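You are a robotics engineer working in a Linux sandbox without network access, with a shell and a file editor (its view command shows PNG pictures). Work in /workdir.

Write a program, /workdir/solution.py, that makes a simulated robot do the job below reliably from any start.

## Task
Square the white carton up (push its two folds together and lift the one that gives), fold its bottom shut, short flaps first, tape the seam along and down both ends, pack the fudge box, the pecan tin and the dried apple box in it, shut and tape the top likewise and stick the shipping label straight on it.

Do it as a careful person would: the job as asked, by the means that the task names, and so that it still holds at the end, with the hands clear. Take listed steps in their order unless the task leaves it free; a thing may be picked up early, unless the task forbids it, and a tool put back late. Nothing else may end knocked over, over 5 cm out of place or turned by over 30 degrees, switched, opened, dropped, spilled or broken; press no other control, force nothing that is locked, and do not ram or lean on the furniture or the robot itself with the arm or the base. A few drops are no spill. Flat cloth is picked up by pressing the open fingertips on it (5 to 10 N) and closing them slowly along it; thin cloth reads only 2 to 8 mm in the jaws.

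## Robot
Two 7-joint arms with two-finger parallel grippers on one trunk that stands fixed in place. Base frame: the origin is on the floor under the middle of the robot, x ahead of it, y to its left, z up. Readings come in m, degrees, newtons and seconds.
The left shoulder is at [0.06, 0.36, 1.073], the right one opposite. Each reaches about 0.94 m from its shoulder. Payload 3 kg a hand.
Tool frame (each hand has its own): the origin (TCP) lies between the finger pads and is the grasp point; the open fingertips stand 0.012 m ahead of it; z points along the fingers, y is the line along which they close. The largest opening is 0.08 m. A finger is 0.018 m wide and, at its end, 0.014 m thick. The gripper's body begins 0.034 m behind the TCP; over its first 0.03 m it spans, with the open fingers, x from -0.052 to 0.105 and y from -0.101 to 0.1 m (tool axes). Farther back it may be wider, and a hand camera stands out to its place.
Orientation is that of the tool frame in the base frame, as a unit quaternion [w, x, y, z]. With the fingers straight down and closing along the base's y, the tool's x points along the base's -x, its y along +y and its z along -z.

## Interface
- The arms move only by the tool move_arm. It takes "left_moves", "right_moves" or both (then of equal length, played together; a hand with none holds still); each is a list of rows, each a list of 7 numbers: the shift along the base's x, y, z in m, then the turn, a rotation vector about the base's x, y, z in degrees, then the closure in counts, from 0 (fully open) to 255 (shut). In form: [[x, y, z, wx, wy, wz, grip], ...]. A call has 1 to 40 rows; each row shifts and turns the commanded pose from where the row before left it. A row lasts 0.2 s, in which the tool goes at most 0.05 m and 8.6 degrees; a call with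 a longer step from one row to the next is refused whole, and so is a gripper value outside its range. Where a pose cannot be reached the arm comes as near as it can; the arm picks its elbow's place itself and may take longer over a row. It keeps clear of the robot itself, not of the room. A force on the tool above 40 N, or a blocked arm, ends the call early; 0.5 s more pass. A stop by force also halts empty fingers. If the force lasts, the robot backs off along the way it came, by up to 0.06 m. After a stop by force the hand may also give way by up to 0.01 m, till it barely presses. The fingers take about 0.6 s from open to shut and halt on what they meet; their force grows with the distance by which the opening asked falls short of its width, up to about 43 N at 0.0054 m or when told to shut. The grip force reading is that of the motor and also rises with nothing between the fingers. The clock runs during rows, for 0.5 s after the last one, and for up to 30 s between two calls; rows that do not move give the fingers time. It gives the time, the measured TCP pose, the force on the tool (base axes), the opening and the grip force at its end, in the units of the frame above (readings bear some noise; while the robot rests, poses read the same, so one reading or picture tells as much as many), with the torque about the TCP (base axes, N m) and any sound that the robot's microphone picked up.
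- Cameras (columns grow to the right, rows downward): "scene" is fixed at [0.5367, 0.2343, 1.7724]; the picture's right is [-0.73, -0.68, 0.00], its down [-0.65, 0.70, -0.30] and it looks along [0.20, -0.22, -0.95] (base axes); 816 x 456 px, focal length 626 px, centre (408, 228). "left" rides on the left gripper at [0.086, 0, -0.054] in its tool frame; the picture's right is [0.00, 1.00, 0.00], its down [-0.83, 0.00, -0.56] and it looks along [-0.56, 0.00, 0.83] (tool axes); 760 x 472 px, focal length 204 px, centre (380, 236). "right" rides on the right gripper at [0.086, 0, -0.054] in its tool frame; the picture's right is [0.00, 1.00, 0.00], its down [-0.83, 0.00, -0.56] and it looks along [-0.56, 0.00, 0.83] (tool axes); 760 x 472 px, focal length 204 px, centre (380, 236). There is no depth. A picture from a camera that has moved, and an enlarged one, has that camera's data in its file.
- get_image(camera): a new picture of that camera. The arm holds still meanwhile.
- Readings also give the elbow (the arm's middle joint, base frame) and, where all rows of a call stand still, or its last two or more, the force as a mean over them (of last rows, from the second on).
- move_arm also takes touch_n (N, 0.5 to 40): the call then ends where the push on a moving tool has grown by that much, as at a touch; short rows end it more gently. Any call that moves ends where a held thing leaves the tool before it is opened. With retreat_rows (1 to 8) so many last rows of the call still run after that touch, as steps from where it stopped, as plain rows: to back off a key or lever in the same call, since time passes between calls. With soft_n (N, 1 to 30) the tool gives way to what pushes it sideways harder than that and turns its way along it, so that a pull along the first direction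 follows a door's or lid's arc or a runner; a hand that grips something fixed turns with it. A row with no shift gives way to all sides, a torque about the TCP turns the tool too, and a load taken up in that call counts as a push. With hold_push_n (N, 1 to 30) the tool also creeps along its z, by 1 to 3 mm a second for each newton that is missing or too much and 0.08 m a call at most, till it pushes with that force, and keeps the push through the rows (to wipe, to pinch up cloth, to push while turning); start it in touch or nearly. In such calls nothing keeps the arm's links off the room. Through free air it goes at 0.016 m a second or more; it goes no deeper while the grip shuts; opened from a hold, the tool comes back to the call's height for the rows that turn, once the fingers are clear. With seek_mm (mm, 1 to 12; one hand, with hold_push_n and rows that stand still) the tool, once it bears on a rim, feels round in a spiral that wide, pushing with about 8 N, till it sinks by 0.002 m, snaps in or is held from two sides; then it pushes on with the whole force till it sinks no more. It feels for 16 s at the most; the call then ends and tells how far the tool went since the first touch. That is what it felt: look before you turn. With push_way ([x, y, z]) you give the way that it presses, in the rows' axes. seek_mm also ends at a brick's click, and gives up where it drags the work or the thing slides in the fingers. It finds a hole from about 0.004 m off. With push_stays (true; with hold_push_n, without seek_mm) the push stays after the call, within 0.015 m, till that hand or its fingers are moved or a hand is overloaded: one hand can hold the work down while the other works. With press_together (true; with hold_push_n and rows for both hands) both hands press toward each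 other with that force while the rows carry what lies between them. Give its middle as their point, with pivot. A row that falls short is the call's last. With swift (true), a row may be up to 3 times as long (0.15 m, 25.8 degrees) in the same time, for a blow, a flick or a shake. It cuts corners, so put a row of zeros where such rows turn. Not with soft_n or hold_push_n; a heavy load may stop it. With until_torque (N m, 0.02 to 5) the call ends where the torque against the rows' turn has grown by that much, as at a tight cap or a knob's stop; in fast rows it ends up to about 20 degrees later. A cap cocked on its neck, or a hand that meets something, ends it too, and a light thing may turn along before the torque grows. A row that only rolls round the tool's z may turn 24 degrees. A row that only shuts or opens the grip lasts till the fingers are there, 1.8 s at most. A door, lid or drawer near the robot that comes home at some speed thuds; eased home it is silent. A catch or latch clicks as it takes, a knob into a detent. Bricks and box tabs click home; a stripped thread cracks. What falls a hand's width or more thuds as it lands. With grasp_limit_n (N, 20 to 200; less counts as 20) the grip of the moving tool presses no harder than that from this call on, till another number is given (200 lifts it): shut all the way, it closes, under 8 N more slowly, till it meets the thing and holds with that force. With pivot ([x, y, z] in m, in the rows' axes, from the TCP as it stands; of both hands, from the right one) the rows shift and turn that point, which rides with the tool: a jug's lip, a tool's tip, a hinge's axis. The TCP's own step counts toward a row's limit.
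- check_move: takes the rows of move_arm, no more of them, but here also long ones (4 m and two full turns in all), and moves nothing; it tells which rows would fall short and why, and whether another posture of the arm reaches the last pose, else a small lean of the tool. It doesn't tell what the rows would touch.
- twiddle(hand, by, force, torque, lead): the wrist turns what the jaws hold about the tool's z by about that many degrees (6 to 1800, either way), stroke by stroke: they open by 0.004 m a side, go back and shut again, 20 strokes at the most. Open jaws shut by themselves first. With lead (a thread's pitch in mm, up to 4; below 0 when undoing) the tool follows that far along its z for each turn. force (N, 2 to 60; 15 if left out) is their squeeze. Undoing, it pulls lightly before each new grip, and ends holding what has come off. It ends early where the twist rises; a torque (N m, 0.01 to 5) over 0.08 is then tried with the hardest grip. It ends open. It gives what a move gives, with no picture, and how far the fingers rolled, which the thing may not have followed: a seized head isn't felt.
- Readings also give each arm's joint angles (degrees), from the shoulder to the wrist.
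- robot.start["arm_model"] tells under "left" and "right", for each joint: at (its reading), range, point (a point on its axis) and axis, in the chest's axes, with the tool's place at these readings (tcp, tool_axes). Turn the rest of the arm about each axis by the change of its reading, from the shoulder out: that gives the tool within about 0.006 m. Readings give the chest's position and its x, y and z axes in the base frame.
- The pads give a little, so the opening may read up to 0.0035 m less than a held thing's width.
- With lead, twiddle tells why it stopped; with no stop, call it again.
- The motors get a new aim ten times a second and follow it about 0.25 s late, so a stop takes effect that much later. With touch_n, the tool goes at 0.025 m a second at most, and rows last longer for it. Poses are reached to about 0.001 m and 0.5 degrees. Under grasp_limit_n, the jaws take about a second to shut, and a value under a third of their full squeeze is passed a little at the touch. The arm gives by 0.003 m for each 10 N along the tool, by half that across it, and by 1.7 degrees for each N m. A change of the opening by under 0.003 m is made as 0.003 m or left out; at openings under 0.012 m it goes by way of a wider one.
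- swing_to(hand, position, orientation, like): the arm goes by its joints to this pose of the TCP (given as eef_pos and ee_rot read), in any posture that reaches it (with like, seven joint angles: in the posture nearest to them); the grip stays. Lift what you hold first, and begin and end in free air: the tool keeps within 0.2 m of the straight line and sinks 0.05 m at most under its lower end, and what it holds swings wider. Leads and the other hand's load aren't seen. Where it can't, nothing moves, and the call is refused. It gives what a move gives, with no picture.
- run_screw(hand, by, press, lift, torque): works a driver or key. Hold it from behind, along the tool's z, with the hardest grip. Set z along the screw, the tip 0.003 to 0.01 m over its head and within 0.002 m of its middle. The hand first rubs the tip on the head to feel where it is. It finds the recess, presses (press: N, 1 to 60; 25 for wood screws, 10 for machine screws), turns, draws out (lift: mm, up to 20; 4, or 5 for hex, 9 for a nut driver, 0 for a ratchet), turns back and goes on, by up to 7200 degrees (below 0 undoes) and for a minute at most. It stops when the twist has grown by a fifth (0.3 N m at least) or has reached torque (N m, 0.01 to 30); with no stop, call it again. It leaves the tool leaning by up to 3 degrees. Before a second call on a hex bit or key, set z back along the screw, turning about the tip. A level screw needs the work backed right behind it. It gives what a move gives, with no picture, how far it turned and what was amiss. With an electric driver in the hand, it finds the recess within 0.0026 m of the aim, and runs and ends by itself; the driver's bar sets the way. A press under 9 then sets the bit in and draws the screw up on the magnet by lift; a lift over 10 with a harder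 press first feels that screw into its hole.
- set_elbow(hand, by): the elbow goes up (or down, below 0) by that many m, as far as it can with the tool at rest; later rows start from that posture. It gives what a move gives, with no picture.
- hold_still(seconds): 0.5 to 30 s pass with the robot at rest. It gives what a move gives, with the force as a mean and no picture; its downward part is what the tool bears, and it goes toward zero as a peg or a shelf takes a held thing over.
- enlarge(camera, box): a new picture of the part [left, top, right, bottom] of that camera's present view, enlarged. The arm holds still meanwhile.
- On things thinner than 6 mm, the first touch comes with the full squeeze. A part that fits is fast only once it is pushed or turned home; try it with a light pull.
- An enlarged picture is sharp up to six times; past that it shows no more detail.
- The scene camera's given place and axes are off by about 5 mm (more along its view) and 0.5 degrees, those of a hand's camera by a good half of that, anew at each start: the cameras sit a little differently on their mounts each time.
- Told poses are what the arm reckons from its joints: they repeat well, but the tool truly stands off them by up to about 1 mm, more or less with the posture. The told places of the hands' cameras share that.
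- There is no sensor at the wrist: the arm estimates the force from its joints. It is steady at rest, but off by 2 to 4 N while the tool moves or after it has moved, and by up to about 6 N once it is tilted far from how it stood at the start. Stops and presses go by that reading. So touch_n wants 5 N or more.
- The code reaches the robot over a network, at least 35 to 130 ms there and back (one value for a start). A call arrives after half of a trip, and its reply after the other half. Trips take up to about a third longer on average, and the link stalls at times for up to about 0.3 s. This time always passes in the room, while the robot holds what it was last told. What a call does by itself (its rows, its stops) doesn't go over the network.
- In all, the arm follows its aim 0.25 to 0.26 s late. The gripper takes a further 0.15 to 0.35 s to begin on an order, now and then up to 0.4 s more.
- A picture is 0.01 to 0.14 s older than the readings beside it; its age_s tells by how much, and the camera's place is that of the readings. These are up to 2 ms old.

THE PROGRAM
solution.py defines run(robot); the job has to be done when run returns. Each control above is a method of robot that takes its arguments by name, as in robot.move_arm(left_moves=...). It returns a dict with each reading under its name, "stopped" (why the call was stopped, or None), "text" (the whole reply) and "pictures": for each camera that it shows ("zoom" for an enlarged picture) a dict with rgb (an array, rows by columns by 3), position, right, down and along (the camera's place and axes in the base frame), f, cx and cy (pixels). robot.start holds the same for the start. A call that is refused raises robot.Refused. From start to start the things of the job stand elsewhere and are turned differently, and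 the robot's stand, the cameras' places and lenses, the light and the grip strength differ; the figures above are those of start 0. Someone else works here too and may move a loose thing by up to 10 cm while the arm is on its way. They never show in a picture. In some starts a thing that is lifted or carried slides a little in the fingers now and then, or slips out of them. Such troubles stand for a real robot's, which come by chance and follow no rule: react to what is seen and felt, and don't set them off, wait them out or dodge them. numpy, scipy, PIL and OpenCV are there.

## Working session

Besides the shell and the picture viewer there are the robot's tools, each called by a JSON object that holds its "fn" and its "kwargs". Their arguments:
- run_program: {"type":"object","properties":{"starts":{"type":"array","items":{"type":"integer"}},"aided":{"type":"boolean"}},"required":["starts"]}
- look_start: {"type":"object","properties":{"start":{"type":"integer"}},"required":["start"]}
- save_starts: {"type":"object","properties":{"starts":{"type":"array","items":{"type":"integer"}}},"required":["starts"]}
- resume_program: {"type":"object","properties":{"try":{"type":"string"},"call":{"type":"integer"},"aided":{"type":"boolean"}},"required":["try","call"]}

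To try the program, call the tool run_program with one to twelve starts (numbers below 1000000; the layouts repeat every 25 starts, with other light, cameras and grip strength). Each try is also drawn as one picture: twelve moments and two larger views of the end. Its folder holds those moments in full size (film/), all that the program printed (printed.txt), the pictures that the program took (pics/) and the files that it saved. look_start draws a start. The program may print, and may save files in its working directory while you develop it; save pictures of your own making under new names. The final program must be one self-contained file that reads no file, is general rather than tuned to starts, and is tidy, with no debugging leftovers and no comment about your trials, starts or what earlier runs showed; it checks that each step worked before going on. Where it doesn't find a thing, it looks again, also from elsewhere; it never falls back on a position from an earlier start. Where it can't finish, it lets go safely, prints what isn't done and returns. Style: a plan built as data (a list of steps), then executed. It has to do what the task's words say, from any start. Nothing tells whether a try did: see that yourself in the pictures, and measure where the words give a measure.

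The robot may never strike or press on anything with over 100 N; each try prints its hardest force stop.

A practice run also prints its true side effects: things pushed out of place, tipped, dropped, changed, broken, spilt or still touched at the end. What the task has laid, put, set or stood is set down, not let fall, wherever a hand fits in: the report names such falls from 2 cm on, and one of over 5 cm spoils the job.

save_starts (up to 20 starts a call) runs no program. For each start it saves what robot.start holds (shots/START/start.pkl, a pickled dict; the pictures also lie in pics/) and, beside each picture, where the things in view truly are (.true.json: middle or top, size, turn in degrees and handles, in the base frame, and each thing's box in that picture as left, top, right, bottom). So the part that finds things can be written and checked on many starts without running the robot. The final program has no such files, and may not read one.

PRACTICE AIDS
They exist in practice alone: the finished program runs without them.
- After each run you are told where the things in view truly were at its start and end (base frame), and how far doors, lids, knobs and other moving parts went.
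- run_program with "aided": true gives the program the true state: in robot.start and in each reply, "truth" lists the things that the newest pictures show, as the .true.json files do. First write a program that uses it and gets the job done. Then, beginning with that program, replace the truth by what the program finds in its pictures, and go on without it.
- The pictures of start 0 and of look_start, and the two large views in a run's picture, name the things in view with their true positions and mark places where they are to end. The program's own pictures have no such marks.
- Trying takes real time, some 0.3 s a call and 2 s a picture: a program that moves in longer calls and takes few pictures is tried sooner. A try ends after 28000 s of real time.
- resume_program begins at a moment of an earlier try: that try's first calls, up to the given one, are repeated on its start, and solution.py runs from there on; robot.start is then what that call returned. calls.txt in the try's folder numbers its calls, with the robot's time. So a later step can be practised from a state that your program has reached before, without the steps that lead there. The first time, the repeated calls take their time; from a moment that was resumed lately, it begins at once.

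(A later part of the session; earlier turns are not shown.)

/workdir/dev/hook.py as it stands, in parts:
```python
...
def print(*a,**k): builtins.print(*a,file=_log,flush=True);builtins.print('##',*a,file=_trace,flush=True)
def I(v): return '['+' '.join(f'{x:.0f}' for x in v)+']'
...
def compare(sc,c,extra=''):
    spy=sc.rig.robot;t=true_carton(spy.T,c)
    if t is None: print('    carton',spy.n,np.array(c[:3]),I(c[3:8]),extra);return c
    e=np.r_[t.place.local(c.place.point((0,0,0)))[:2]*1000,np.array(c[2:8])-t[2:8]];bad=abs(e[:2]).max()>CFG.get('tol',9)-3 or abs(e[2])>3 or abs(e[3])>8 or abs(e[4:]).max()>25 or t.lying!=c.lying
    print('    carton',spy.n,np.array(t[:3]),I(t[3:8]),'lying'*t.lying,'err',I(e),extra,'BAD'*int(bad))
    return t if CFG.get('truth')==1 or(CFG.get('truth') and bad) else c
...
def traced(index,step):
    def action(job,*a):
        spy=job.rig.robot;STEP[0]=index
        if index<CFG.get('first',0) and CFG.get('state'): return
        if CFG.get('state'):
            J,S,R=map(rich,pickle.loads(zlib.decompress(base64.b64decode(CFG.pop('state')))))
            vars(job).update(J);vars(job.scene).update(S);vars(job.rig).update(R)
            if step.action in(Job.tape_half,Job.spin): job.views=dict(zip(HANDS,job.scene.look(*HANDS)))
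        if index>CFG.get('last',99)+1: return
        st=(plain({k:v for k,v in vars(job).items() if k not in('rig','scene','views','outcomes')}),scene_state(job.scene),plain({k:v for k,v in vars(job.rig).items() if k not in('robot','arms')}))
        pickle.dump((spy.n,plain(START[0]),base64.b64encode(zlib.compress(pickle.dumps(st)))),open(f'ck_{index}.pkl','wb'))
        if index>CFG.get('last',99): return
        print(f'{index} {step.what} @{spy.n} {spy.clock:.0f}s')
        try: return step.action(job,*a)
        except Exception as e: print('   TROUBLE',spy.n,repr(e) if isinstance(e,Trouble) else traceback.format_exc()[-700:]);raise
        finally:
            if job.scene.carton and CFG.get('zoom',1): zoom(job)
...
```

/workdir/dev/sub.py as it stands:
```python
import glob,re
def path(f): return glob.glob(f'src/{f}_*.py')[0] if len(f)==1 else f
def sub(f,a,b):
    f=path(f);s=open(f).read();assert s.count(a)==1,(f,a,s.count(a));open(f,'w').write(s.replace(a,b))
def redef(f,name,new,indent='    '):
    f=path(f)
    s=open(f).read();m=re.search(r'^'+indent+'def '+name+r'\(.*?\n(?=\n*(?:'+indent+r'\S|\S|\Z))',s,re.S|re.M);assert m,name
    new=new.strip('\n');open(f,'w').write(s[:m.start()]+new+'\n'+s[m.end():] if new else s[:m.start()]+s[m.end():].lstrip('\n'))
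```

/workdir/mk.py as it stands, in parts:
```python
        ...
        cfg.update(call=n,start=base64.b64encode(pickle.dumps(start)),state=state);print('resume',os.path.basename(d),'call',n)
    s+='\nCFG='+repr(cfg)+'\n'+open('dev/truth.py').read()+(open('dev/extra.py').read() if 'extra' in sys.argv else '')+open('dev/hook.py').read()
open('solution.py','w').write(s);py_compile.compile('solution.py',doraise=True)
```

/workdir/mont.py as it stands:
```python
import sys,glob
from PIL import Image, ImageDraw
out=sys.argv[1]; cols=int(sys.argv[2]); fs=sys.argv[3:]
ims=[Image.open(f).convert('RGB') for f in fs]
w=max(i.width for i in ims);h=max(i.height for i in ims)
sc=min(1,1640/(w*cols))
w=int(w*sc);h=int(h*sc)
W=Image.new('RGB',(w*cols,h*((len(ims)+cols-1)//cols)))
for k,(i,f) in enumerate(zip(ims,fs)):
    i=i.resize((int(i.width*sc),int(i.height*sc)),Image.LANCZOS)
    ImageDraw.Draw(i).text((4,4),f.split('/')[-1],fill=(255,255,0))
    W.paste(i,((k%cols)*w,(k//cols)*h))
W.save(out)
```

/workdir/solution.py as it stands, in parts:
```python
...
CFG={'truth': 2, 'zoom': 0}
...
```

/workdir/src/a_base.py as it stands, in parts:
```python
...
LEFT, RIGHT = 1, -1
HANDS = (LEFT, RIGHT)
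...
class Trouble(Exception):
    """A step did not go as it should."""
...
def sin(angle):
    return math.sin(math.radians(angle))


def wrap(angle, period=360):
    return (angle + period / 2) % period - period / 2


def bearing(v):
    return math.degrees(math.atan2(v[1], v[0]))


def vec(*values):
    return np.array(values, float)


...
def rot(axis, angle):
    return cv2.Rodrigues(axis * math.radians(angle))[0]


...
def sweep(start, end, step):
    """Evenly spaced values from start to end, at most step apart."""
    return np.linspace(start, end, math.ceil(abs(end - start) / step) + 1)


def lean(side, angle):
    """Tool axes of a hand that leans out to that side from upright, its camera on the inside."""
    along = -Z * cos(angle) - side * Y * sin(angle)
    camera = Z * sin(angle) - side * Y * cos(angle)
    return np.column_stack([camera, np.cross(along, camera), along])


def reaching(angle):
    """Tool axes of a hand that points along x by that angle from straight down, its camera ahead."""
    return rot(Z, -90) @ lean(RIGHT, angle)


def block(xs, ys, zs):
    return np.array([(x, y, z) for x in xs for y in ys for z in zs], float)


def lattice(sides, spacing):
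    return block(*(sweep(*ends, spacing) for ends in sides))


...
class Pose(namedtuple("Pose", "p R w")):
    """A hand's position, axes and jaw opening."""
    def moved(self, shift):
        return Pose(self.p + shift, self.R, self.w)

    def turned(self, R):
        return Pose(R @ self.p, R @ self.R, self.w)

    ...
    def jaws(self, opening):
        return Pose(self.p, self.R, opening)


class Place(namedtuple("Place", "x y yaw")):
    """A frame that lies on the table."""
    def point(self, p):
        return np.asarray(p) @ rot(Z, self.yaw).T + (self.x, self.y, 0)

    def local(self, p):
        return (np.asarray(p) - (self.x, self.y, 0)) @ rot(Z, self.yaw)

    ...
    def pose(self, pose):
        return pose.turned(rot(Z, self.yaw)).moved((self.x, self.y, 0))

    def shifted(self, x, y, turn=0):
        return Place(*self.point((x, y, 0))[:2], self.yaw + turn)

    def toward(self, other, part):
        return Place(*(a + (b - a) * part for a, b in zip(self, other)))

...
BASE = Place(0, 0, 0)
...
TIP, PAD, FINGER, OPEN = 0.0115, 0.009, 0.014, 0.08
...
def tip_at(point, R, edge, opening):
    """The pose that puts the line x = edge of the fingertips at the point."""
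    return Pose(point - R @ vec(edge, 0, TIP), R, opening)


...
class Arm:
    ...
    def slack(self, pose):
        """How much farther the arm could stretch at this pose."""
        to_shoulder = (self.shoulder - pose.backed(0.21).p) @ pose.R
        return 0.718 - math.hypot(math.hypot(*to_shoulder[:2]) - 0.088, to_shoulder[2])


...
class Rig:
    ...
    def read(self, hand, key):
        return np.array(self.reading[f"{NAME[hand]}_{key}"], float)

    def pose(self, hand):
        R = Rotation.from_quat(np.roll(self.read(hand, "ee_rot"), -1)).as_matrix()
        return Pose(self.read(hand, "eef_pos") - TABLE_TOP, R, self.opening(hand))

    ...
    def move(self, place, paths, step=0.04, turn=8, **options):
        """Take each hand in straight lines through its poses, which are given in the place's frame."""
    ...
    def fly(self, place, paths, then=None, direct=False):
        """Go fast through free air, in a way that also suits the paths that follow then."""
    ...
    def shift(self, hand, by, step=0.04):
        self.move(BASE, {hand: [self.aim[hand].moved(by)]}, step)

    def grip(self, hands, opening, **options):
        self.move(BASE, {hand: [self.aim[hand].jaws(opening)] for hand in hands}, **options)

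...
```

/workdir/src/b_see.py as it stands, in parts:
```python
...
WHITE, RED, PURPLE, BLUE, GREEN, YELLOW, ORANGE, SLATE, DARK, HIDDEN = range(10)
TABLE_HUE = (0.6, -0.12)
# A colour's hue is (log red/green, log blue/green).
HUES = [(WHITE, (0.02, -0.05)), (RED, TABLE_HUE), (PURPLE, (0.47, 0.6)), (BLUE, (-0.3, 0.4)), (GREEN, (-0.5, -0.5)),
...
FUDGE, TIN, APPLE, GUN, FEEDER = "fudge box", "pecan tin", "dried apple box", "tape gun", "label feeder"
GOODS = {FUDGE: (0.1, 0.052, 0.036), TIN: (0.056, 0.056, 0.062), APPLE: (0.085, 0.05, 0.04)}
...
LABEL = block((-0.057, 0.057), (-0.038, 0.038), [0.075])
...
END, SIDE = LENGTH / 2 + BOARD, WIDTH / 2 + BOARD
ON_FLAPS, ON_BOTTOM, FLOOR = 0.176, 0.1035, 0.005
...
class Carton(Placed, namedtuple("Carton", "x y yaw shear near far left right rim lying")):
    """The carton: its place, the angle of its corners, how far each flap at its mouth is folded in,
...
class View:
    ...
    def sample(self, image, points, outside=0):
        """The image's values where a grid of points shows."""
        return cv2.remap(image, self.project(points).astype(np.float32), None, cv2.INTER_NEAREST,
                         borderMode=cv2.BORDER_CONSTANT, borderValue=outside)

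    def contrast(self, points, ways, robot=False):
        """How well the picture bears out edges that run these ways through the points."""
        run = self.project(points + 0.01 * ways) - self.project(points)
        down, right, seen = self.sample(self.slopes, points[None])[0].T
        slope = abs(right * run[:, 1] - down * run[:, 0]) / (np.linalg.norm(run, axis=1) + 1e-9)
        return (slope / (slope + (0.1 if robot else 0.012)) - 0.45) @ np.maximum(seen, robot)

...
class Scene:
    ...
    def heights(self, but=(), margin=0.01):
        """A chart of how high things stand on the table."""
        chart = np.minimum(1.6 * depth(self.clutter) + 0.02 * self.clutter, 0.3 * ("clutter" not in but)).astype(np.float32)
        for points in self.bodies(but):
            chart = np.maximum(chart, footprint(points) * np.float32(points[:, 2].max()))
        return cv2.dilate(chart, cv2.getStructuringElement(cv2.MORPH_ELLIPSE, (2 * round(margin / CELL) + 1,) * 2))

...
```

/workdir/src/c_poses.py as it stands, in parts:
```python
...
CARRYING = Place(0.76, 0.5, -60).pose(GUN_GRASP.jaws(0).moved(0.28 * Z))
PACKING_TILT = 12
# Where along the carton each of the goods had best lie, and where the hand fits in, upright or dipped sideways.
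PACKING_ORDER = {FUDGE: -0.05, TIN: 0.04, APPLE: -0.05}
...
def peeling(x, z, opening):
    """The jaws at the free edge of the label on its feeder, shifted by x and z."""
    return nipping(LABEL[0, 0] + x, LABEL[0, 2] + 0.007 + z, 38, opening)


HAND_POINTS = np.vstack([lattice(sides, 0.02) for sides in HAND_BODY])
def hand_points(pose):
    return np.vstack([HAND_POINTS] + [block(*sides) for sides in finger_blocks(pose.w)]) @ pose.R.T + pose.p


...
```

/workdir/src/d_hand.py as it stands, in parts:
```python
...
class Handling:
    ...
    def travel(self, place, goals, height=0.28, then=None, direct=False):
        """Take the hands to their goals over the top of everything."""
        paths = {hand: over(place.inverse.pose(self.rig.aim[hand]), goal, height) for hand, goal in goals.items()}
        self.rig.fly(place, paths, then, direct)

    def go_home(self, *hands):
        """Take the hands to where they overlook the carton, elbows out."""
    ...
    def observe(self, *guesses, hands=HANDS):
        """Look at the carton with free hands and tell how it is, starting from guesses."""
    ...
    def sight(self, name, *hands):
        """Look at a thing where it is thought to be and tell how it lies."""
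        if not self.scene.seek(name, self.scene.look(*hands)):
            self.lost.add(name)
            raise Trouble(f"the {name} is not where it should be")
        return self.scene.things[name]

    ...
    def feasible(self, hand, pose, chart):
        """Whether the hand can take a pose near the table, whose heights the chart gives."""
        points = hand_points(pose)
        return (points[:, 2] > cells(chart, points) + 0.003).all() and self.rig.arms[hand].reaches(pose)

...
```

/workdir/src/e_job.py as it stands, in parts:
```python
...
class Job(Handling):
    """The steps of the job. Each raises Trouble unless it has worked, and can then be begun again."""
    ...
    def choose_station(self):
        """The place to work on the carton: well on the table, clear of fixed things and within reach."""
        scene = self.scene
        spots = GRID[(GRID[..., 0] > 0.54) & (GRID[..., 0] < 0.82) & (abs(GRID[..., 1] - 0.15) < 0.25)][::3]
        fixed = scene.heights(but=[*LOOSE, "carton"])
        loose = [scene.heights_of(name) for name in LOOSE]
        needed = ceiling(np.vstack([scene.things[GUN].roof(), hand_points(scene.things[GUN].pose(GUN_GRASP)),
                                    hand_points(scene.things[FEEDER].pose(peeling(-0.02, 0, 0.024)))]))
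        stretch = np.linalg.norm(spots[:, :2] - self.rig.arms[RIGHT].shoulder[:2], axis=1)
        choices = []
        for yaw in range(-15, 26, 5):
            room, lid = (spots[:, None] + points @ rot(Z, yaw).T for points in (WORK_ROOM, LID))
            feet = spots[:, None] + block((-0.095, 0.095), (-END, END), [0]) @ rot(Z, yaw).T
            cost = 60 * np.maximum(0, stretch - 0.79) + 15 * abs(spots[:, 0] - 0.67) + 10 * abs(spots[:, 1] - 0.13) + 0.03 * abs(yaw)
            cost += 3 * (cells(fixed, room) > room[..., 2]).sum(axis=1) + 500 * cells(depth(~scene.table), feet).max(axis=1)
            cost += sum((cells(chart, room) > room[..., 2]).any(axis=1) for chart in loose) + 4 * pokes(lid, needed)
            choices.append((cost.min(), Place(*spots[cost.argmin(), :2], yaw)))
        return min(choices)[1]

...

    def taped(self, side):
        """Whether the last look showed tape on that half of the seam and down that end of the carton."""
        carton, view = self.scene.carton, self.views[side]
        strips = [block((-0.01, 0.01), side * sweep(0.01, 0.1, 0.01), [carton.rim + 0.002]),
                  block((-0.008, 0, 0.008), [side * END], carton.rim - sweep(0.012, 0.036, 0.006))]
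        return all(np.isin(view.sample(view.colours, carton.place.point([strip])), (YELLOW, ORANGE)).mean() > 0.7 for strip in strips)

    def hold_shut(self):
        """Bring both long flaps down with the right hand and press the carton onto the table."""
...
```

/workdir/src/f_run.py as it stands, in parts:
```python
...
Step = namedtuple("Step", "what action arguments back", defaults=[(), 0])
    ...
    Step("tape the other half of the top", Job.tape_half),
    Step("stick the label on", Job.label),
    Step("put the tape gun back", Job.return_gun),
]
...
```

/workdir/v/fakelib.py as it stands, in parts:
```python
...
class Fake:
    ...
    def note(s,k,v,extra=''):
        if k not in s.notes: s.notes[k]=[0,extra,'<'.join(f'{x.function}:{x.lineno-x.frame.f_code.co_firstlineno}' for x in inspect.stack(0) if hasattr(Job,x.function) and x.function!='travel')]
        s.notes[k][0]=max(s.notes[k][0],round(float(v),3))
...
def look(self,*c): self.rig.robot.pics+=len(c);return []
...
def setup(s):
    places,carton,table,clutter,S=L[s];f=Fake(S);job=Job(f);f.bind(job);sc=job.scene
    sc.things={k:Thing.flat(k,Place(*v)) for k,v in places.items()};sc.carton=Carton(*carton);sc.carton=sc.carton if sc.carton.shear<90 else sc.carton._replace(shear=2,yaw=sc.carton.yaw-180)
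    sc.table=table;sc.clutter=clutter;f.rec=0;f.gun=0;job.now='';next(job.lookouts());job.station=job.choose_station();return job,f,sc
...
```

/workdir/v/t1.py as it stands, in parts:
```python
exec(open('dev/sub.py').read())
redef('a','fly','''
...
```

View /workdir/v/a.png

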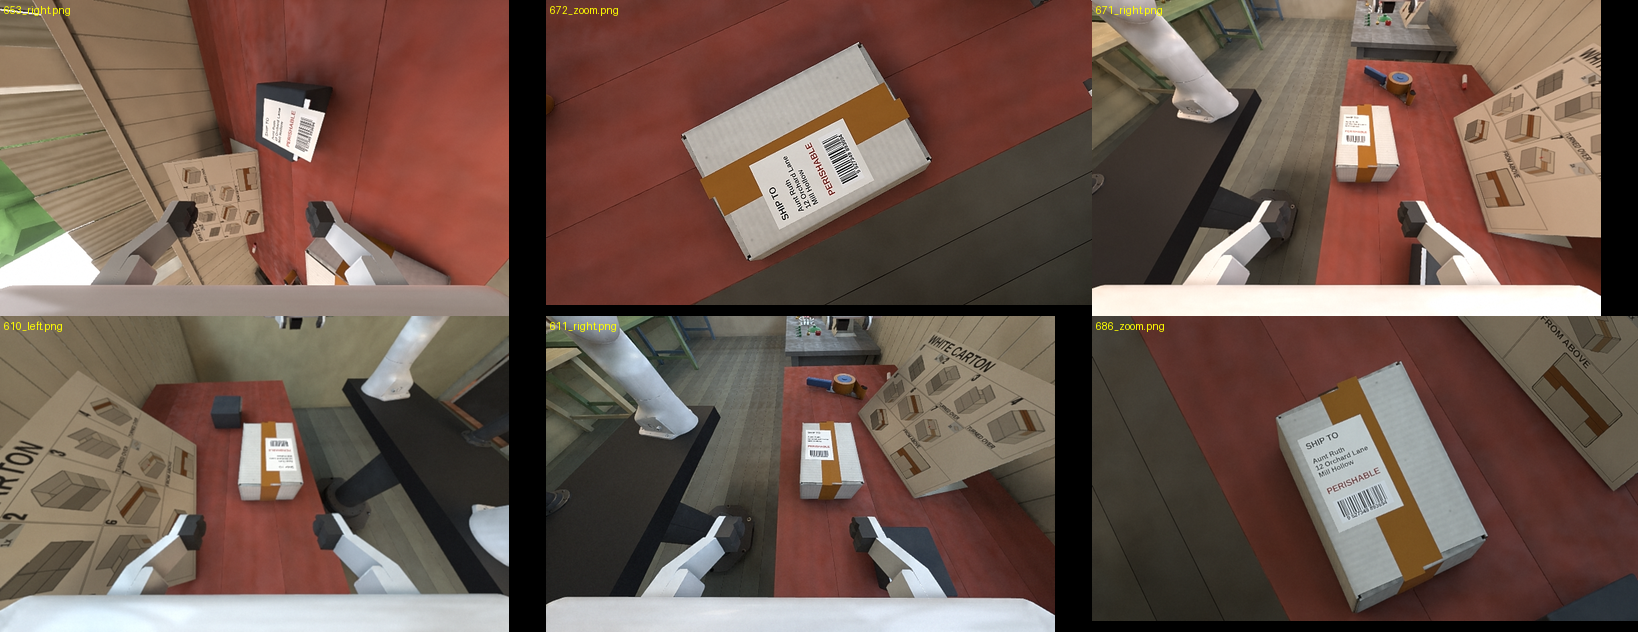

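```bash
cd /workdir && cat v/fakelib.py v/fake.py; cat > v/lab.py <<'E'
exec(open('v/fakelib.py').read())
for s in range(25):
    job=setup(s);job=job[0] if isinstance(job,tuple) else job
    f=job.scene.things[FEEDER];arm=job.rig.arms[RIGHT]
    print(s,np.round(f[:3],2),np.round(job.station,2),job.feasible(RIGHT,f.pose(peeling(-.02,0,.024)),job.scene.heights(but=[FEEDER])),'slack %.3f'%arm.slack(f.pose(peeling(0,0,0))),'rel %.0f'%wrap(f.yaw-bearing(f.pose(peeling(0,0,0)).p-arm.shoulder)))
E
python3 - < v/lab.py
```

```text
import inspect,glob,pickle,os,time,traceback
exec(compile(''.join(open(f).read() for f in sorted(glob.glob('src/*.py'))),'sol','exec'))
from PIL import Image
np.set_printoptions(precision=3,suppress=True,linewidth=170)
L=pickle.load(open('dev/layouts.pkl','rb'));VERB=os.environ.get('V');L[11][0][GUN]=(.9,.56,-20);L[11][3][(GRID[...,1]>.46)&(GRID[...,0]<1.05)]=0
class Fake:
    class Refused(Exception): pass
    def __init__(s,S): s.start=S;s.t=0;s.calls=0;s.pics=0;s.notes={};s.pts=[]
    def bind(s,job):
        s.job=job;s.q={h:job.rig.joints(h) for h in HANDS};s.aim=dict(job.rig.aim)
    def note(s,k,v,extra=''):
        if k not in s.notes: s.notes[k]=[0,extra,'<'.join(f'{x.function}:{x.lineno-x.frame.f_code.co_firstlineno}' for x in inspect.stack(0) if hasattr(Job,x.function) and x.function!='travel')]
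        s.notes[k][0]=max(s.notes[k][0],round(float(v),3))
    def reply(s):
        r={'stopped':None}
        for h in HANDS:
            a=s.aim[h];n=NAME[h];r.update({n+'_eef_pos':a.p+TABLE_TOP,n+'_ee_rot':np.roll(Rotation.from_matrix(a.R).as_quat(),1),n+'_gripper_width':a.w,n+'_joint angles':s.q[h],n+'_force':[0,0,0]})
        return r
    def check(s,chart):
        P={}
        for h in HANDS:
            a=s.aim[h];J=s.job.rig.arms[h].forward(s.q[h])[2];ball=np.vstack([np.eye(3),-np.eye(3)])
            P[h]=np.vstack([hand_points(a),J[5]+ball*.055,(J[5]*.7+J[3]*.3)+ball*.06]);p=P[h]
            pen=(cells(chart,p)-p[:,2])*cells(s.job.scene.table,p)
            if pen.max()>.002 and not(pen[:len(HAND_POINTS)].max()<=.002 and pen[-12:].max()<=.002): s.note('hit'+NAME[h][0],pen.max(),p[pen.argmax()])
            if s.rec: s.pts.append(s.job.station.local(p[p[:,2]<.1]))
        d=np.linalg.norm(P[1][::5,None]-P[-1][::5],axis=2).min()
        if d<.012: s.note('hands',.012-d)
    def move_arm(s,left_moves=None,right_moves=None,**kw):
        s.calls+=1;chart=s.job.scene.heights(but=['carton']+[GUN]*s.gun+list(s.job.held or ())[:1],margin=0)
        for i in range(len(left_moves or right_moves)):
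            for h,rows in((LEFT,left_moves),(RIGHT,right_moves)):
                if not rows: continue
                r=np.array(rows[i]);assert np.linalg.norm(r[:3])<=.05 and np.linalg.norm(r[3:6])<=8.6
                a=s.aim[h];a=s.aim[h]=Pose(a.p+r[:3],Rotation.from_rotvec(r[3:6],degrees=True).as_matrix()@a.R,.08*(1-r[6]/255))
                q,miss=s.job.rig.arms[h].solve(a,s.q[h],40)
                if abs(q-s.q[h]).max()>35: s.note('jump'+NAME[h][0],abs(q-s.q[h]).max(),I(q))
                s.q[h]=q
                if miss>.002: s.note('miss'+NAME[h][0],miss,I(q)+f' {s.job.rig.arms[h].slack(a):.3f}')
            s.t+=.2
            if i%2==0: s.check(chart)
        s.check(chart);s.t+=.5;return s.reply()
    def swing_to(s,hand,position,orientation,like):
        h=LEFT if hand=='left' else RIGHT;s.aim[h]=a=Pose(np.array(position)-TABLE_TOP,Rotation.from_quat(np.roll(orientation,-1)).as_matrix(),s.aim[h].w)
        q,miss=s.job.rig.arms[h].solve(a,like,100);s.t+=6;s.note('sw'+hand[0],abs(q-s.q[h]).max().round(),I(q))
        if VERB: print('    swing',hand,s.q[h].round(),q.round())
        s.q[h]=q
        if miss>.002: s.note('swing',miss,q.round())
        return s.reply()
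def look(self,*c): self.rig.robot.pics+=len(c);return []
Scene.look=look;Scene.seek=lambda *a,**k:True
Scene.fit_carton=lambda self,v,g,*a,**k:(g[0],Match(1,0,0))
Job.check_held=lambda s:None;Job.pinch=lambda s,*h:s.rig.grip(h,0)
Job.taped=lambda s,side:s.tp[side]
_rt=Job.roll_tape
def rt(s): _rt(s);s.tp[LEFT]=True
Job.roll_tape=rt
_ob=Job.observe
def ob(s,*g,**k):
    if s.now=='spin': s.tp[RIGHT]=True
    if s.now in('stand_up','clear_table') and g: g=g[-1:]
    if s.now=='lay_down': g=s.outcomes
    return _ob(s,*g,**k)
Job.observe=ob
def feel(self,place,poses,d,f): self.rig.move(place,{LEFT:poses[:6]});return 5
Job.feel=feel
if os.path.exists('dev/fake_more.py'): exec(open('dev/fake_more.py').read())

def setup(s):
    places,carton,table,clutter,S=L[s];f=Fake(S);job=Job(f);f.bind(job);sc=job.scene
    sc.things={k:Thing.flat(k,Place(*v)) for k,v in places.items()};sc.carton=Carton(*carton);sc.carton=sc.carton if sc.carton.shear<90 else sc.carton._replace(shear=2,yaw=sc.carton.yaw-180)
    sc.table=table;sc.clutter=clutter;f.rec=0;f.gun=0;job.now='';next(job.lookouts());job.station=job.choose_station();return job,f,sc
def I(v): return '['+' '.join(f'{x:.0f}' for x in v)+']'
exec(open('v/fakelib.py').read())
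cv2.setNumThreads(1)
tiles=[];allp=[]
for s in eval(os.environ.get('S','range(25)')):
    places,carton,table,clutter,S=L[s];f=Fake(S);job=Job(f);f.bind(job);sc=job.scene;t0=time.time()
    sc.things={k:Thing.flat(k,Place(*v)) for k,v in places.items()};sc.carton=Carton(*carton);sc.carton=sc.carton if sc.carton.shear<90 else sc.carton._replace(shear=2,yaw=sc.carton.yaw-180);sc.table=table;sc.clutter=clutter;f.rec=0;f.gun=0
    im=np.zeros(GRID.shape,np.uint8);im[table]=(90,30,30);im[clutter]=(120,120,60)
    def draw(col):
        for b in sc.bodies(): m=footprint(b);im[m&(depth(m)<.008)]=col
    draw((150,150,150));sw=[]
    next(job.lookouts());job.station=job.choose_station()
    print(s,'station',np.array(job.station),'D',round(job.station.distance((.06,-.36)),3))
    for i,st in enumerate(PLAN[1:],1):
        f.notes={};n=job.now=st.action.__name__;job.tp={1:False,-1:False}
        if 'mess' in globals(): mess(job,i,n,st)
        before=dict(sc.things);f.rec=n in('fold_short_flaps','fold_long_flaps','spin','lay_down','spread_flaps');f.gun=n=='tape_half'
        try: st.action(job,*st.arguments)
        except Exception as e: print('  ',i,n,'EXC',repr(e) if isinstance(e,Trouble) else traceback.format_exc()[-400:]);break
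        mv=[k[:5] for k in sc.things if sc.things[k].place.distance(before[k])>.001 and not(n=='pack' and k==st.arguments[0])]
        sw+=[f'{i}{k[2]}' for k in f.notes if k in('swl','swr')];f.notes={k:v for k,v in f.notes.items() if k not in('swl','swr') or VERB}
        if f.notes or mv: print('  ',i,n,mv or '',str(f.notes or '').replace('array',''))
        if n=='spin' and i<10: draw((0,255,0))
    print('   t',round(f.t),round(time.time()-t0),'swings',*sw)
    t=np.ascontiguousarray(im[30:190,70:360][::-1,::-1]);cv2.putText(t,str(s),(3,14),0,.5,(255,255,255));tiles.append(t);allp+=f.pts
tiles+=[tiles[0]*0]*(-len(tiles)%5)
Image.fromarray(np.vstack([np.hstack(tiles[i:i+5]) for i in range(0,len(tiles),5)])).save(os.environ.get('O','v/a.png'))
if VERB:
    p=np.vstack(allp)
    for y in np.arange(.28,-.3,-.02): print(f'{y:5.2f}',' '.join((lambda m:f'{p[m,2].min()*1000:3.0f}' if m.any() else '  .')((abs(p[:,0]-x)<=.01)&(abs(p[:,1]-y)<=.01)) for x in np.arange(-.22,.22,.02)))
0 [ 0.82 -0.25  0.  ] [0.68 0.13 0.  ] False slack 0.188 rel -9
1 [  0.77  -0.2  -19.  ] [0.68 0.12 0.  ] False slack 0.216 rel -34
2 [ 0.82  0.05 26.  ] [0.62 0.17 0.  ] False slack 0.102 rel -2
3 [ 0.79 -0.13  0.  ] [0.66 0.13 0.  ] False slack 0.192 rel -19
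4 [ 0.82 -0.2  -7.  ] [0.67 0.13 0.  ] False slack 0.179 rel -20
5 [ 0.81 -0.28 -6.  ] [0.67 0.09 0.  ] False slack 0.207 rel -13
6 [ 0.86  0.04 29.  ] [0.66 0.16 0.  ] False slack 0.076 rel 3
7 [  0.85  -0.07 -30.  ] [0.65 0.19 5.  ] False slack 0.068 rel -53
8 [ 0.79 -0.21 18.  ] [0.67 0.13 0.  ] False slack 0.208 rel 7
9 [ 0.83 -0.15  1.  ] [0.67 0.13 0.  ] False slack 0.158 rel -15
10 [  0.77  -0.23 -14.  ] [0.68 0.07 0.  ] True slack 0.227 rel -26
11 [ 0.92 -0.13 -8.  ] [0.69 0.14 0.  ] False slack 0.065 rel -24
12 [  0.8   -0.22 -25.  ] [ 0.68  0.12 -5.  ] True slack 0.179 rel -39
13 [  0.87  -0.03 -10.  ] [0.68 0.18 0.  ] False slack 0.068 rel -34
14 [ 0.77 -0.22 13.  ] [0.64 0.08 0.  ] False slack 0.233 rel 2
15 [ 0.75 -0.21 17.  ] [ 0.67  0.13 -5.  ] False slack 0.244 rel 5
16 [  0.87  -0.05 -16.  ] [0.65 0.17 0.  ] False slack 0.073 rel -40
17 [ 0.86 -0.01 -8.  ] [0.6  0.22 0.  ] False slack 0.075 rel -33
18 [ 0.9   0.07 12.  ] [ 0.66  0.18 10.  ] False slack 0.027 rel -16
19 [ 0.87 -0.07 16.  ] [0.67 0.13 0.  ] False slack 0.103 rel -4
20 [  0.75   0.1  -11.  ] [  0.63   0.31 -10.  ] False slack 0.094 rel -48
21 [ 0.82 -0.09  2.  ] [ 0.67  0.13 -5.  ] False slack 0.155 rel -19
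22 [ 0.79 -0.02 -1.  ] [0.62 0.2  0.  ] False slack 0.148 rel -28
23 [  0.7   -0.25 -13.  ] [0.69 0.1  5.  ] False slack 0.302 rel -25
24 [ 0.87 -0.13  7.  ] [0.66 0.14 0.  ] False slack 0.122 rel -10
```

{"fn": "run_program", "kwargs": {"starts": [10], "aided": true}}

```text
start 10: the program ran to its end; ended at 46 s after 34 calls; force stops 0; side effects: gift label is still touched; picture: runs/060_start10/film.png
truly, at the start (base frame, m): fudge box middle [0.633, -0.282, 0.758], turned 72.0 degrees; white carton inside top [0.684, 0.137, 0.818], turned -103.0 degrees; pecan tin middle [0.803, -0.396, 0.771], turned -93.0 degrees; dried apple box middle [0.589, -0.49, 0.76], turned 102.0 degrees; shipping label middle [0.771, -0.23, 0.815], turned -104.0 degrees; white carton left bottom flap middle [0.652, 0.18, 0.748], turned to 0.0 degrees (shut 90.0, open 0.0); white carton front bottom flap middle [0.641, 0.147, 0.742], turned to 0.0 degrees (shut 90.0, open 0.0); white carton left wall middle [0.735, 0.161, 0.748], turned to 2.0 degrees (shut 90.0, open 0.0); white carton left top flap middle [0.818, 0.143, 0.748], turned to 0.0 degrees (shut 90.0, open 0.0); white carton front top flap middle [0.814, 0.107, 0.742], turned to 0.0 degrees (shut 90.0, open 0.0); white carton back bottom flap middle [0.608, 0.0, 0.751], turned to 0.0 degrees (shut 90.0, open 0.0); white carton back wall middle [0.694, -0.019, 0.751], turned to 178.0 degrees (shut 90.0, open 0.0); white carton right bottom flap middle [0.604, -0.035, 0.744], turned to -0.0 degrees (shut 90.0, open 0.0); blue tape gun middle [0.909, 0.344, 0.769], turned -23.0 degrees; white carton right wall middle [0.686, -0.054, 0.744], turned to 2.0 degrees (shut 90.0, open 0.0); white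 carton back top flap middle [0.781, -0.039, 0.751], turned to 0.0 degrees (shut 90.0, open 0.0)
truly, at the end (base frame, m): fudge box middle [0.633, -0.282, 0.758], turned 72.0 degrees; pecan tin middle [0.803, -0.396, 0.771], turned -93.0 degrees; dried apple box middle [0.589, -0.49, 0.76], turned 102.0 degrees; shipping label middle [0.766, -0.228, 0.829], turned -104.0 degrees; white carton back wall middle [0.694, -0.019, 0.751], turned to 178.0 degrees (shut 90.0, open 0.0); label feeder middle [0.796, -0.236, 0.777], turned -104.0 degrees; white carton back bottom flap middle [0.608, 0.0, 0.751], turned to 0.0 degrees (shut 90.0, open 0.0); white carton right wall middle [0.686, -0.054, 0.744], turned to 2.0 degrees (shut 90.0, open 0.0); white carton back top flap middle [0.781, -0.039, 0.751], turned to 0.0 degrees (shut 90.0, open 0.0); white carton front bottom flap middle [0.641, 0.147, 0.742], turned to 0.0 degrees (shut 90.0, open 0.0); white carton left wall middle [0.735, 0.161, 0.748], turned to 2.0 degrees (shut 90.0, open 0.0); white carton right top flap middle [0.769, -0.072, 0.744], turned to -0.0 degrees (shut 90.0, open 0.0); white carton front top flap middle [0.814, 0.107, 0.742], turned to 0.0 degrees (shut 90.0, open 0.0); white carton left bottom flap middle [0.652, 0.18, 0.748], turned to 0.0 degrees (shut 90.0, open 0.0); white carton left top flap middle [0.818, 0.143, 0.748], turned to 0.0 degrees (shut 90.0, open 0.0); leaflet middle [1.044, -0.187, 0.873], turned -92.0 degrees
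truly, parts that move: white carton left bottom flap turns from 90 (shut) to 0 (open) degrees: 0 at the start, 0 to 0 on the way, 0 at the end; white carton front bottom flap turns from 90 (shut) to 0 (open) degrees: 0 at the start, 0 to 0 on the way, 0 at the end; white carton left wall turns from 90 (shut) to 0 (open) degrees: 2 at the start, 2 to 2 on the way, 2 at the end; white carton left top flap turns from 90 (shut) to 0 (open) degrees: 0 at the start, 0 to 0 on the way, 0 at the end; white carton front top flap turns from 90 (shut) to 0 (open) degrees: 0 at the start, 0 to 0 on the way, 0 at the end; white carton back bottom flap turns from 90 (shut) to 0 (open) degrees: 0 at the start, 0 to 0 on the way, 0 at the end; white carton back wall turns from 90 (shut) to 0 (open) degrees: 178 at the start, 178 to 178 on the way, 178 at the end; white carton right bottom flap turns from 90 (shut) to 0 (open) degrees: -0 at the start, -0 to -0 on the way, -0 at the end
```

```bash
cd /workdir; tail -16 runs/060_start10/trace.txt | cut -c1-100; python3 mont.py v/a.png 4 runs/060_start10/pics/*zoom.png
```

```text
8 28s mo travel:1083 |l p[700 40 95] w80.1 F[-0 -2 -1] q[-33 77 59 109 -24 -6 -149] 
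10 30s mo  |r p[695 -211 83] w24.0 F[2 -2 1] q[56 53 -35 122 31 -27 -67] 
12 32s mo  |r p[715 -217 83] w24.0 F[1 -2 2] q[54 54 -35 118 30 -25 -67] 
14 33s mo  |r p[717 -218 89] w12.0 F[2 -3 0] q[54 54 -35 118 30 -24 -68] 
16 34s mo  |r p[721 -218 98] w0.3 F[4 -4 6] q[54 53 -36 118 30 -24 -68] 
17 35s mo  |r p[721 -218 98] w0.3 F[4 -4 6] q[54 53 -36 118 30 -24 -68] 
19 36s mo  |r p[714 -216 108] w0.3 F[1 -1 1] q[56 51 -37 120 30 -23 -68] 
21 38s mo  |r p[700 -213 128] w0.3 F[1 -1 -1] q[60 48 -39 124 31 -23 -70] 
23 39s mo  |r p[685 -210 148] w0.3 F[1 -2 -2] q[64 44 -42 128 32 -22 -71] 
25 40s mo  |r p[675 -207 168] w0.3 F[1 -2 0] q[68 42 -45 130 34 -21 -72] 
27 42s mo  |r p[714 -216 168] w0.3 F[-0 -1 -0] q[62 44 -43 124 30 -18 -72] 
29 44s mo  |r p[715 -216 143] w0.3 F[2 -1 1] q[59 47 -40 122 30 -20 -70] 
31 45s mo  |r p[714 -216 123] w0.3 F[2 -1 -0] q[57 49 -39 121 29 -22 -68] 
33 46s mo  |r p[715 -216 102] w0.3 F[1 -2 1] q[56 52 -37 120 29 -24 -67] 
## The carton is packed, taped and labelled.
## end @34 46s
```

View /workdir/v/a.png

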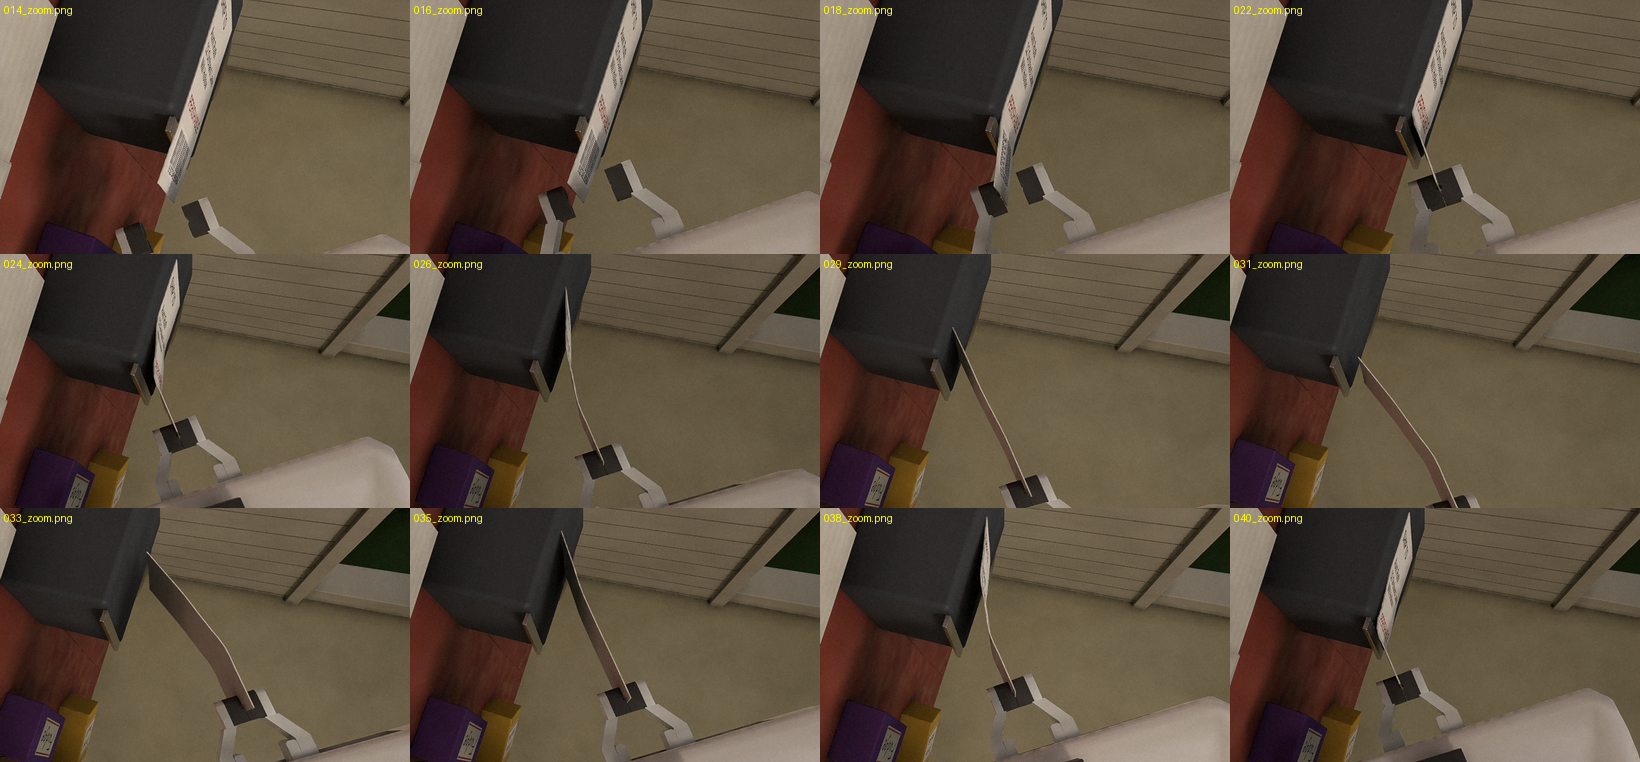

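```bash
cd /workdir
python3 - <<'E'
exec(open('dev/sub.py').read())
redef('c','nipping','''
def nipping(x, z, opening=0, pitch=42):
    """Jaws above one another that point along x and down by the pitch."""
    return Pose(vec(x, 0, z), reaching(90 - pitch) @ rot(Z, 90), opening)
''','')
redef('c','peeling','''
def peeling(x, z, opening=0):
    """The jaws at the free edge of the label on its feeder, shifted by x and z."""
    return nipping(LABEL[0, 0] + x, LABEL[0, 2] + z, opening)


def sticking(y, z, opening=0, pitch=35):
    """The right hand with the label, over the near half of the lid."""
    return nipping(y, ON_BOTTOM + z, opening, pitch).turned(rot(Z, 90)).moved(LABEL_LINE * X)


def dabbing(y, z, opening=0.04):
    """The left fingertips over the label on the lid."""
    return tip_at(vec(LABEL_LINE, y, ON_BOTTOM + z), lean(LEFT, 40), -PAD, opening)
''','')
sub('c','PACKING_TILT = 12\n','LABEL_LINE = -0.028\nPACKING_TILT = 12\n')
sub('e','peeling(-0.02, 0, 0.024)))]))','peeling(-0.02, 0.007, 0.024)))]))')
redef('e','taped','''
    def taped(self, side):
        """Whether the last look showed tape on that half of the seam and down that end of the carton."""
        carton = self.scene.carton
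        strips = [block((-0.01, 0.01), side * sweep(0.01, 0.1, 0.01), [carton.rim + 0.002]),
                  block((-0.008, 0, 0.008), [side * END], carton.rim - sweep(0.012, 0.036, 0.006))]
        return all(self.views[side].shows(TAPE, carton.place.point(strip)).mean() > 0.7 for strip in strips)
''')
sub('b','''    def contrast(self''','''    def shows(self, colours, points):
        """For each point, whether the picture has one of the colours there."""
        return np.isin(self.sample(self.colours, points[None], HIDDEN)[0], colours)

    def contrast(self''')
sub('b','TABLE_HUE = (0.6, -0.12)\n','TAPE = (YELLOW, ORANGE)\nTABLE_HUE = (0.6, -0.12)\n')
redef('e','label','''
    def labelled(self):
        """Whether the last look showed the label over the near half of the tape, its edge along the seam."""
        xs, ys = sweep(-0.018, 0.018, 0.001), sweep(-0.045, 0.02, 0.004)
        bare = self.views[RIGHT].shows(TAPE, self.scene.carton.place.point(block(xs, ys, [ON_BOTTOM + 0.002])))
        covered = np.ptp(xs) * (~bare).reshape(len(xs), -1).mean(axis=0)
        return covered.min() > 0.012 and abs(np.polyfit(ys, covered, 1)[0]) < sin(10)

    def lay_label(self):
        """Peel the label off the feeder, roll it onto the lid, and pin it there while the fingers come off its glue."""
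        rig, scene = self.rig, self.scene
        if self.labelled():
            return
        feeder, place, hover = scene.things[FEEDER].place, scene.carton.place, peeling(-0.04, 0.16)
        nip = [peeling(-0.018, 0.007, 0.024), peeling(0.005, 0.007, 0.024), peeling(0.007, 0.014, 0.012), peeling(0.01, 0.023)]
        lift = [peeling(x, z) for x, z in ((0.006, 0.035), (-0.006, 0.06), (-0.03, 0.1))]
        way = [Place(*feeder.toward(place, 0.4)[:2], 40).pose(nipping(-0.04, 0.26, pitch=58)), place.pose(sticking(-0.035, 0.125))]
        roll = [sticking(y, z) for y, z in ((-0.035, 0.082), (-0.05, 0.065), (-0.06, 0.046), (-0.065, 0.028))]
        self.travel(feeder, {RIGHT: hover.jaws(OPEN)}, then={RIGHT: nip + lift})
        feeder = self.sight(FEEDER, RIGHT).place
        rig.move(feeder, {RIGHT: nip[:1]}, 0.025)
        for pose in nip[1:]:
            rig.move(feeder, {RIGHT: [pose]}, 0.005, grasp_limit_n=200)
        rig.grip([RIGHT], 0)
        rig.move(feeder, {RIGHT: lift + [hover]}, 0.012)
        if scene.look(RIGHT)[0].shows(WHITE, feeder.point(lattice(((0, 0.05), (-0.03, 0.03), LABEL[:2, 2]), 0.005))).mean() > 0.4:
            raise Trouble("the label has stayed on the feeder")
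        rig.fly(BASE, {RIGHT: way}, {RIGHT: [place.pose(pose) for pose in roll]}, direct=True)
        rig.move(place, {RIGHT: roll}, 0.005)
        rig.fly(place, {LEFT: [dabbing(0.06, 0.1), dabbing(0.022, 0.02)]})
        rig.move(place, {LEFT: [dabbing(0.022, -0.002)]}, 0.003)
        rig.grip([RIGHT], 0.012)
        rig.move(place, {RIGHT: [sticking(-0.095, 0.028, 0.012)]}, 0.003)
        rig.move(place, {RIGHT: [sticking(-0.19, 0.11, 0.012)], LEFT: [dabbing(0.022, 0.03)]}, 0.03)
        self.observe()
        if not self.labelled():
            raise Trouble("the label does not lie straight on the lid")

    def press_label(self):
        rig, place = self.rig, self.scene.carton.place
        rig.fly(place, {LEFT: [dabbing(0.06, 0.1), dabbing(0.032, 0.02)]})
        for opening, ys in ((0.04, sweep(0.032, -0.063, 0.02)), (0.012, sweep(-0.054, 0.022, 0.04))):
            rig.move(place, {LEFT: [dabbing(y, z, opening) for y in ys for z in (0.009, 0.004, 0.001, -0.002, -0.002, 0.009)]})
        rig.shift(LEFT, 0.03 * Z)
        self.observe()
        if not self.labelled():
            raise Trouble("the label has not stuck")
''')
sub('f','''    Step("stick the label on", Job.label),
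''','''    Step("lay the label on the lid", Job.lay_label),
    Step("press the label down", Job.press_label),
''')
sub('dev/hook.py','(Job.tape_half,Job.spin)','(Job.tape_half,Job.spin,Job.lay_label)')
sub('dev/hook.py','abs(e[2])>3','abs(e[2])>CFG.get("tol",9)/3')
sub('v/fakelib.py','return []','return [type("V",(),{"shows":lambda *a:np.zeros(1)})()]')
sub('v/fakelib.py','_rt=Job.roll_tape','Job.labelled=lambda s:s.tp.get(0,s.now=="press_label") or s.tp.update({0:True})\n_rt=Job.roll_tape')
E
cat > v/lab.py <<'E'
exec(open('v/fakelib.py').read())
def ma(s,*a,_m=Fake.check):
    _m(s,*a);p=s.job.scene.carton.place.local(hand_points(s.aim[RIGHT])[:len(HAND_POINTS)])
    d=np.max(np.c_[abs(p[:,0])-SIDE,abs(p[:,1])-END,p[:,2]-.105],axis=1).min()
    if d<.008: s.note('carton',.008-d)
Fake.check=ma
for s in range(25):
    job,f,sc=setup(s);job.go_home(*HANDS);sc.carton=Carton(*job.station.shifted(-.01,.01,-2),87,90,90,90,90,ON_BOTTOM,False)
    for n in GOODS: del sc.things[n]
    job.tp={};f.notes={};f.t=0;job.lay_label();job.press_label()
    print(s,round(f.t),str({k:v for k,v in f.notes.items() if k[:2]!='sw'}).replace('array',''))
E
python3 - < v/lab.py
```

```text
0 56 {}
1 56 {}
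2 56 {}
3 56 {}
4 56 {}
5 56 {}
6 56 {}
7 56 {}
8 56 {}
9 56 {}
10 56 {}
11 56 {}
12 56 {}
13 56 {}
14 68 {}
15 62 {}
16 56 {}
17 56 {}
18 56 {}
19 56 {}
20 56 {}
21 56 {}
22 56 {}
23 62 {'jumpr': [37.546, '[-140 -9 162 133 24 4 -115]', 'lay_label:19'], 'missr': [0.04, '[-137 -35 162 96 82 57 -207] 0.150', 'lay_label:20']}
24 56 {}
```

```bash
cd /workdir && cat > v/lab2.py <<'E'
src=open('v/lab.py').read().replace('range(25)','[23,15,1]')
src=src.replace('for s in','''_mv=Fake.move_arm
def mv(s,*a,**k):
    r=_mv(s,*a,**k)
    if k.get('right_moves') and len(k['right_moves'])>5: print('  ',s.aim[RIGHT].p,I(s.q[RIGHT]))
    return r
Fake.move_arm=mv;VERB=1
for s in''')
exec(src)
E
python3 - < v/lab2.py
```

```text
   [ 0.66 -0.2   0.42] [5 8 0 100 36 72 84]
    swing left [-12.  28.  -4.  95.  65.  85.  55.] [-51.  35.  45.  98.  43.  70.  64.]
    swing right [  0.  17.   4. 112.  69.  75.  54.] [-36.  23.  45. 113.  57.  64.  58.]
   [ 0.6   -0.227  0.235] [-82 -33 98 148 -10 -13 -37]
   [ 0.622 -0.232  0.082] [-108 -55 125 139 -5 -29 -26]
   [ 0.6   -0.227  0.235] [-82 -33 98 148 -10 -13 -37]
   [0.648 0.073 0.229] [-137 -33 162 97 81 57 -206]
   [0.65  0.043 0.132] [-139 -43 162 93 82 59 -207]
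   [0.651 0.013 0.132] [-142 -42 162 95 80 60 -207]
   [ 0.637 -0.155  0.3  ] [-150 -19 150 111 76 83 52]
    swing right [-150.  -19.  150.  111.   76.   83.   52.] [-36.  23.  45. 113.  57.  64.  58.]
23 62 {'jumpr': [37.546, '[-140 -9 162 133 24 4 -115]', 'lay_label:19'], 'missr': [0.04, '[-137 -35 162 96 82 57 -207] 0.150', 'lay_label:20']}
   [ 0.66 -0.2   0.42] [4 8 2 100 36 72 85]
    swing left [-15.  40.  -2.  75.  59.  98.  57.] [-46.  49.  45.  77.  31.  84.  69.]
   [ 0.661 -0.237  0.235] [50 17 -33 121 124 6 -207]
   [ 0.682 -0.231  0.082] [61 47 -47 116 144 27 -207]
   [ 0.661 -0.237  0.235] [67 21 -51 123 121 12 -199]
   [0.629 0.11  0.229] [53 32 -22 100 91 46 -204]
   [0.625 0.08  0.132] [82 61 -62 104 123 74 -207]
   [0.622 0.05  0.132] [85 66 -68 109 127 81 -207]
   [ 0.578 -0.113  0.3  ] [88 28 -84 129 98 86 52]
    swing right [ 88.  28. -84. 129.  98.  86.  52.] [-32.   7.  45. 129.  79.  57.  53.]
15 62 {}
   [ 0.66 -0.2   0.42] [5 8 0 100 36 72 84]
    swing left [-16.  34.  -1.  85.  61.  91.  57.] [-49.  43.  45.  87.  36.  77.  67.]
    swing right [  3.  11.   5. 120.  75.  68.  53.] [-34.  15.  45. 121.  68.  60.  56.]
   [ 0.676 -0.168  0.235] [40 17 -23 121 -80 22 20]
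   [ 0.697 -0.176  0.082] [39 39 -24 109 -100 16 48]
   [ 0.676 -0.168  0.235] [40 17 -23 121 -80 22 20]
   [0.641 0.096 0.229] [-23 62 68 104 -11 18 -154]
   [0.64  0.066 0.132] [-24 71 63 106 -13 14 -161]
   [0.639 0.036 0.132] [-29 71 64 109 -14 14 -163]
   [ 0.61 -0.13  0.3 ] [-48 20 60 122 62 55 58]
1 56 {}
```

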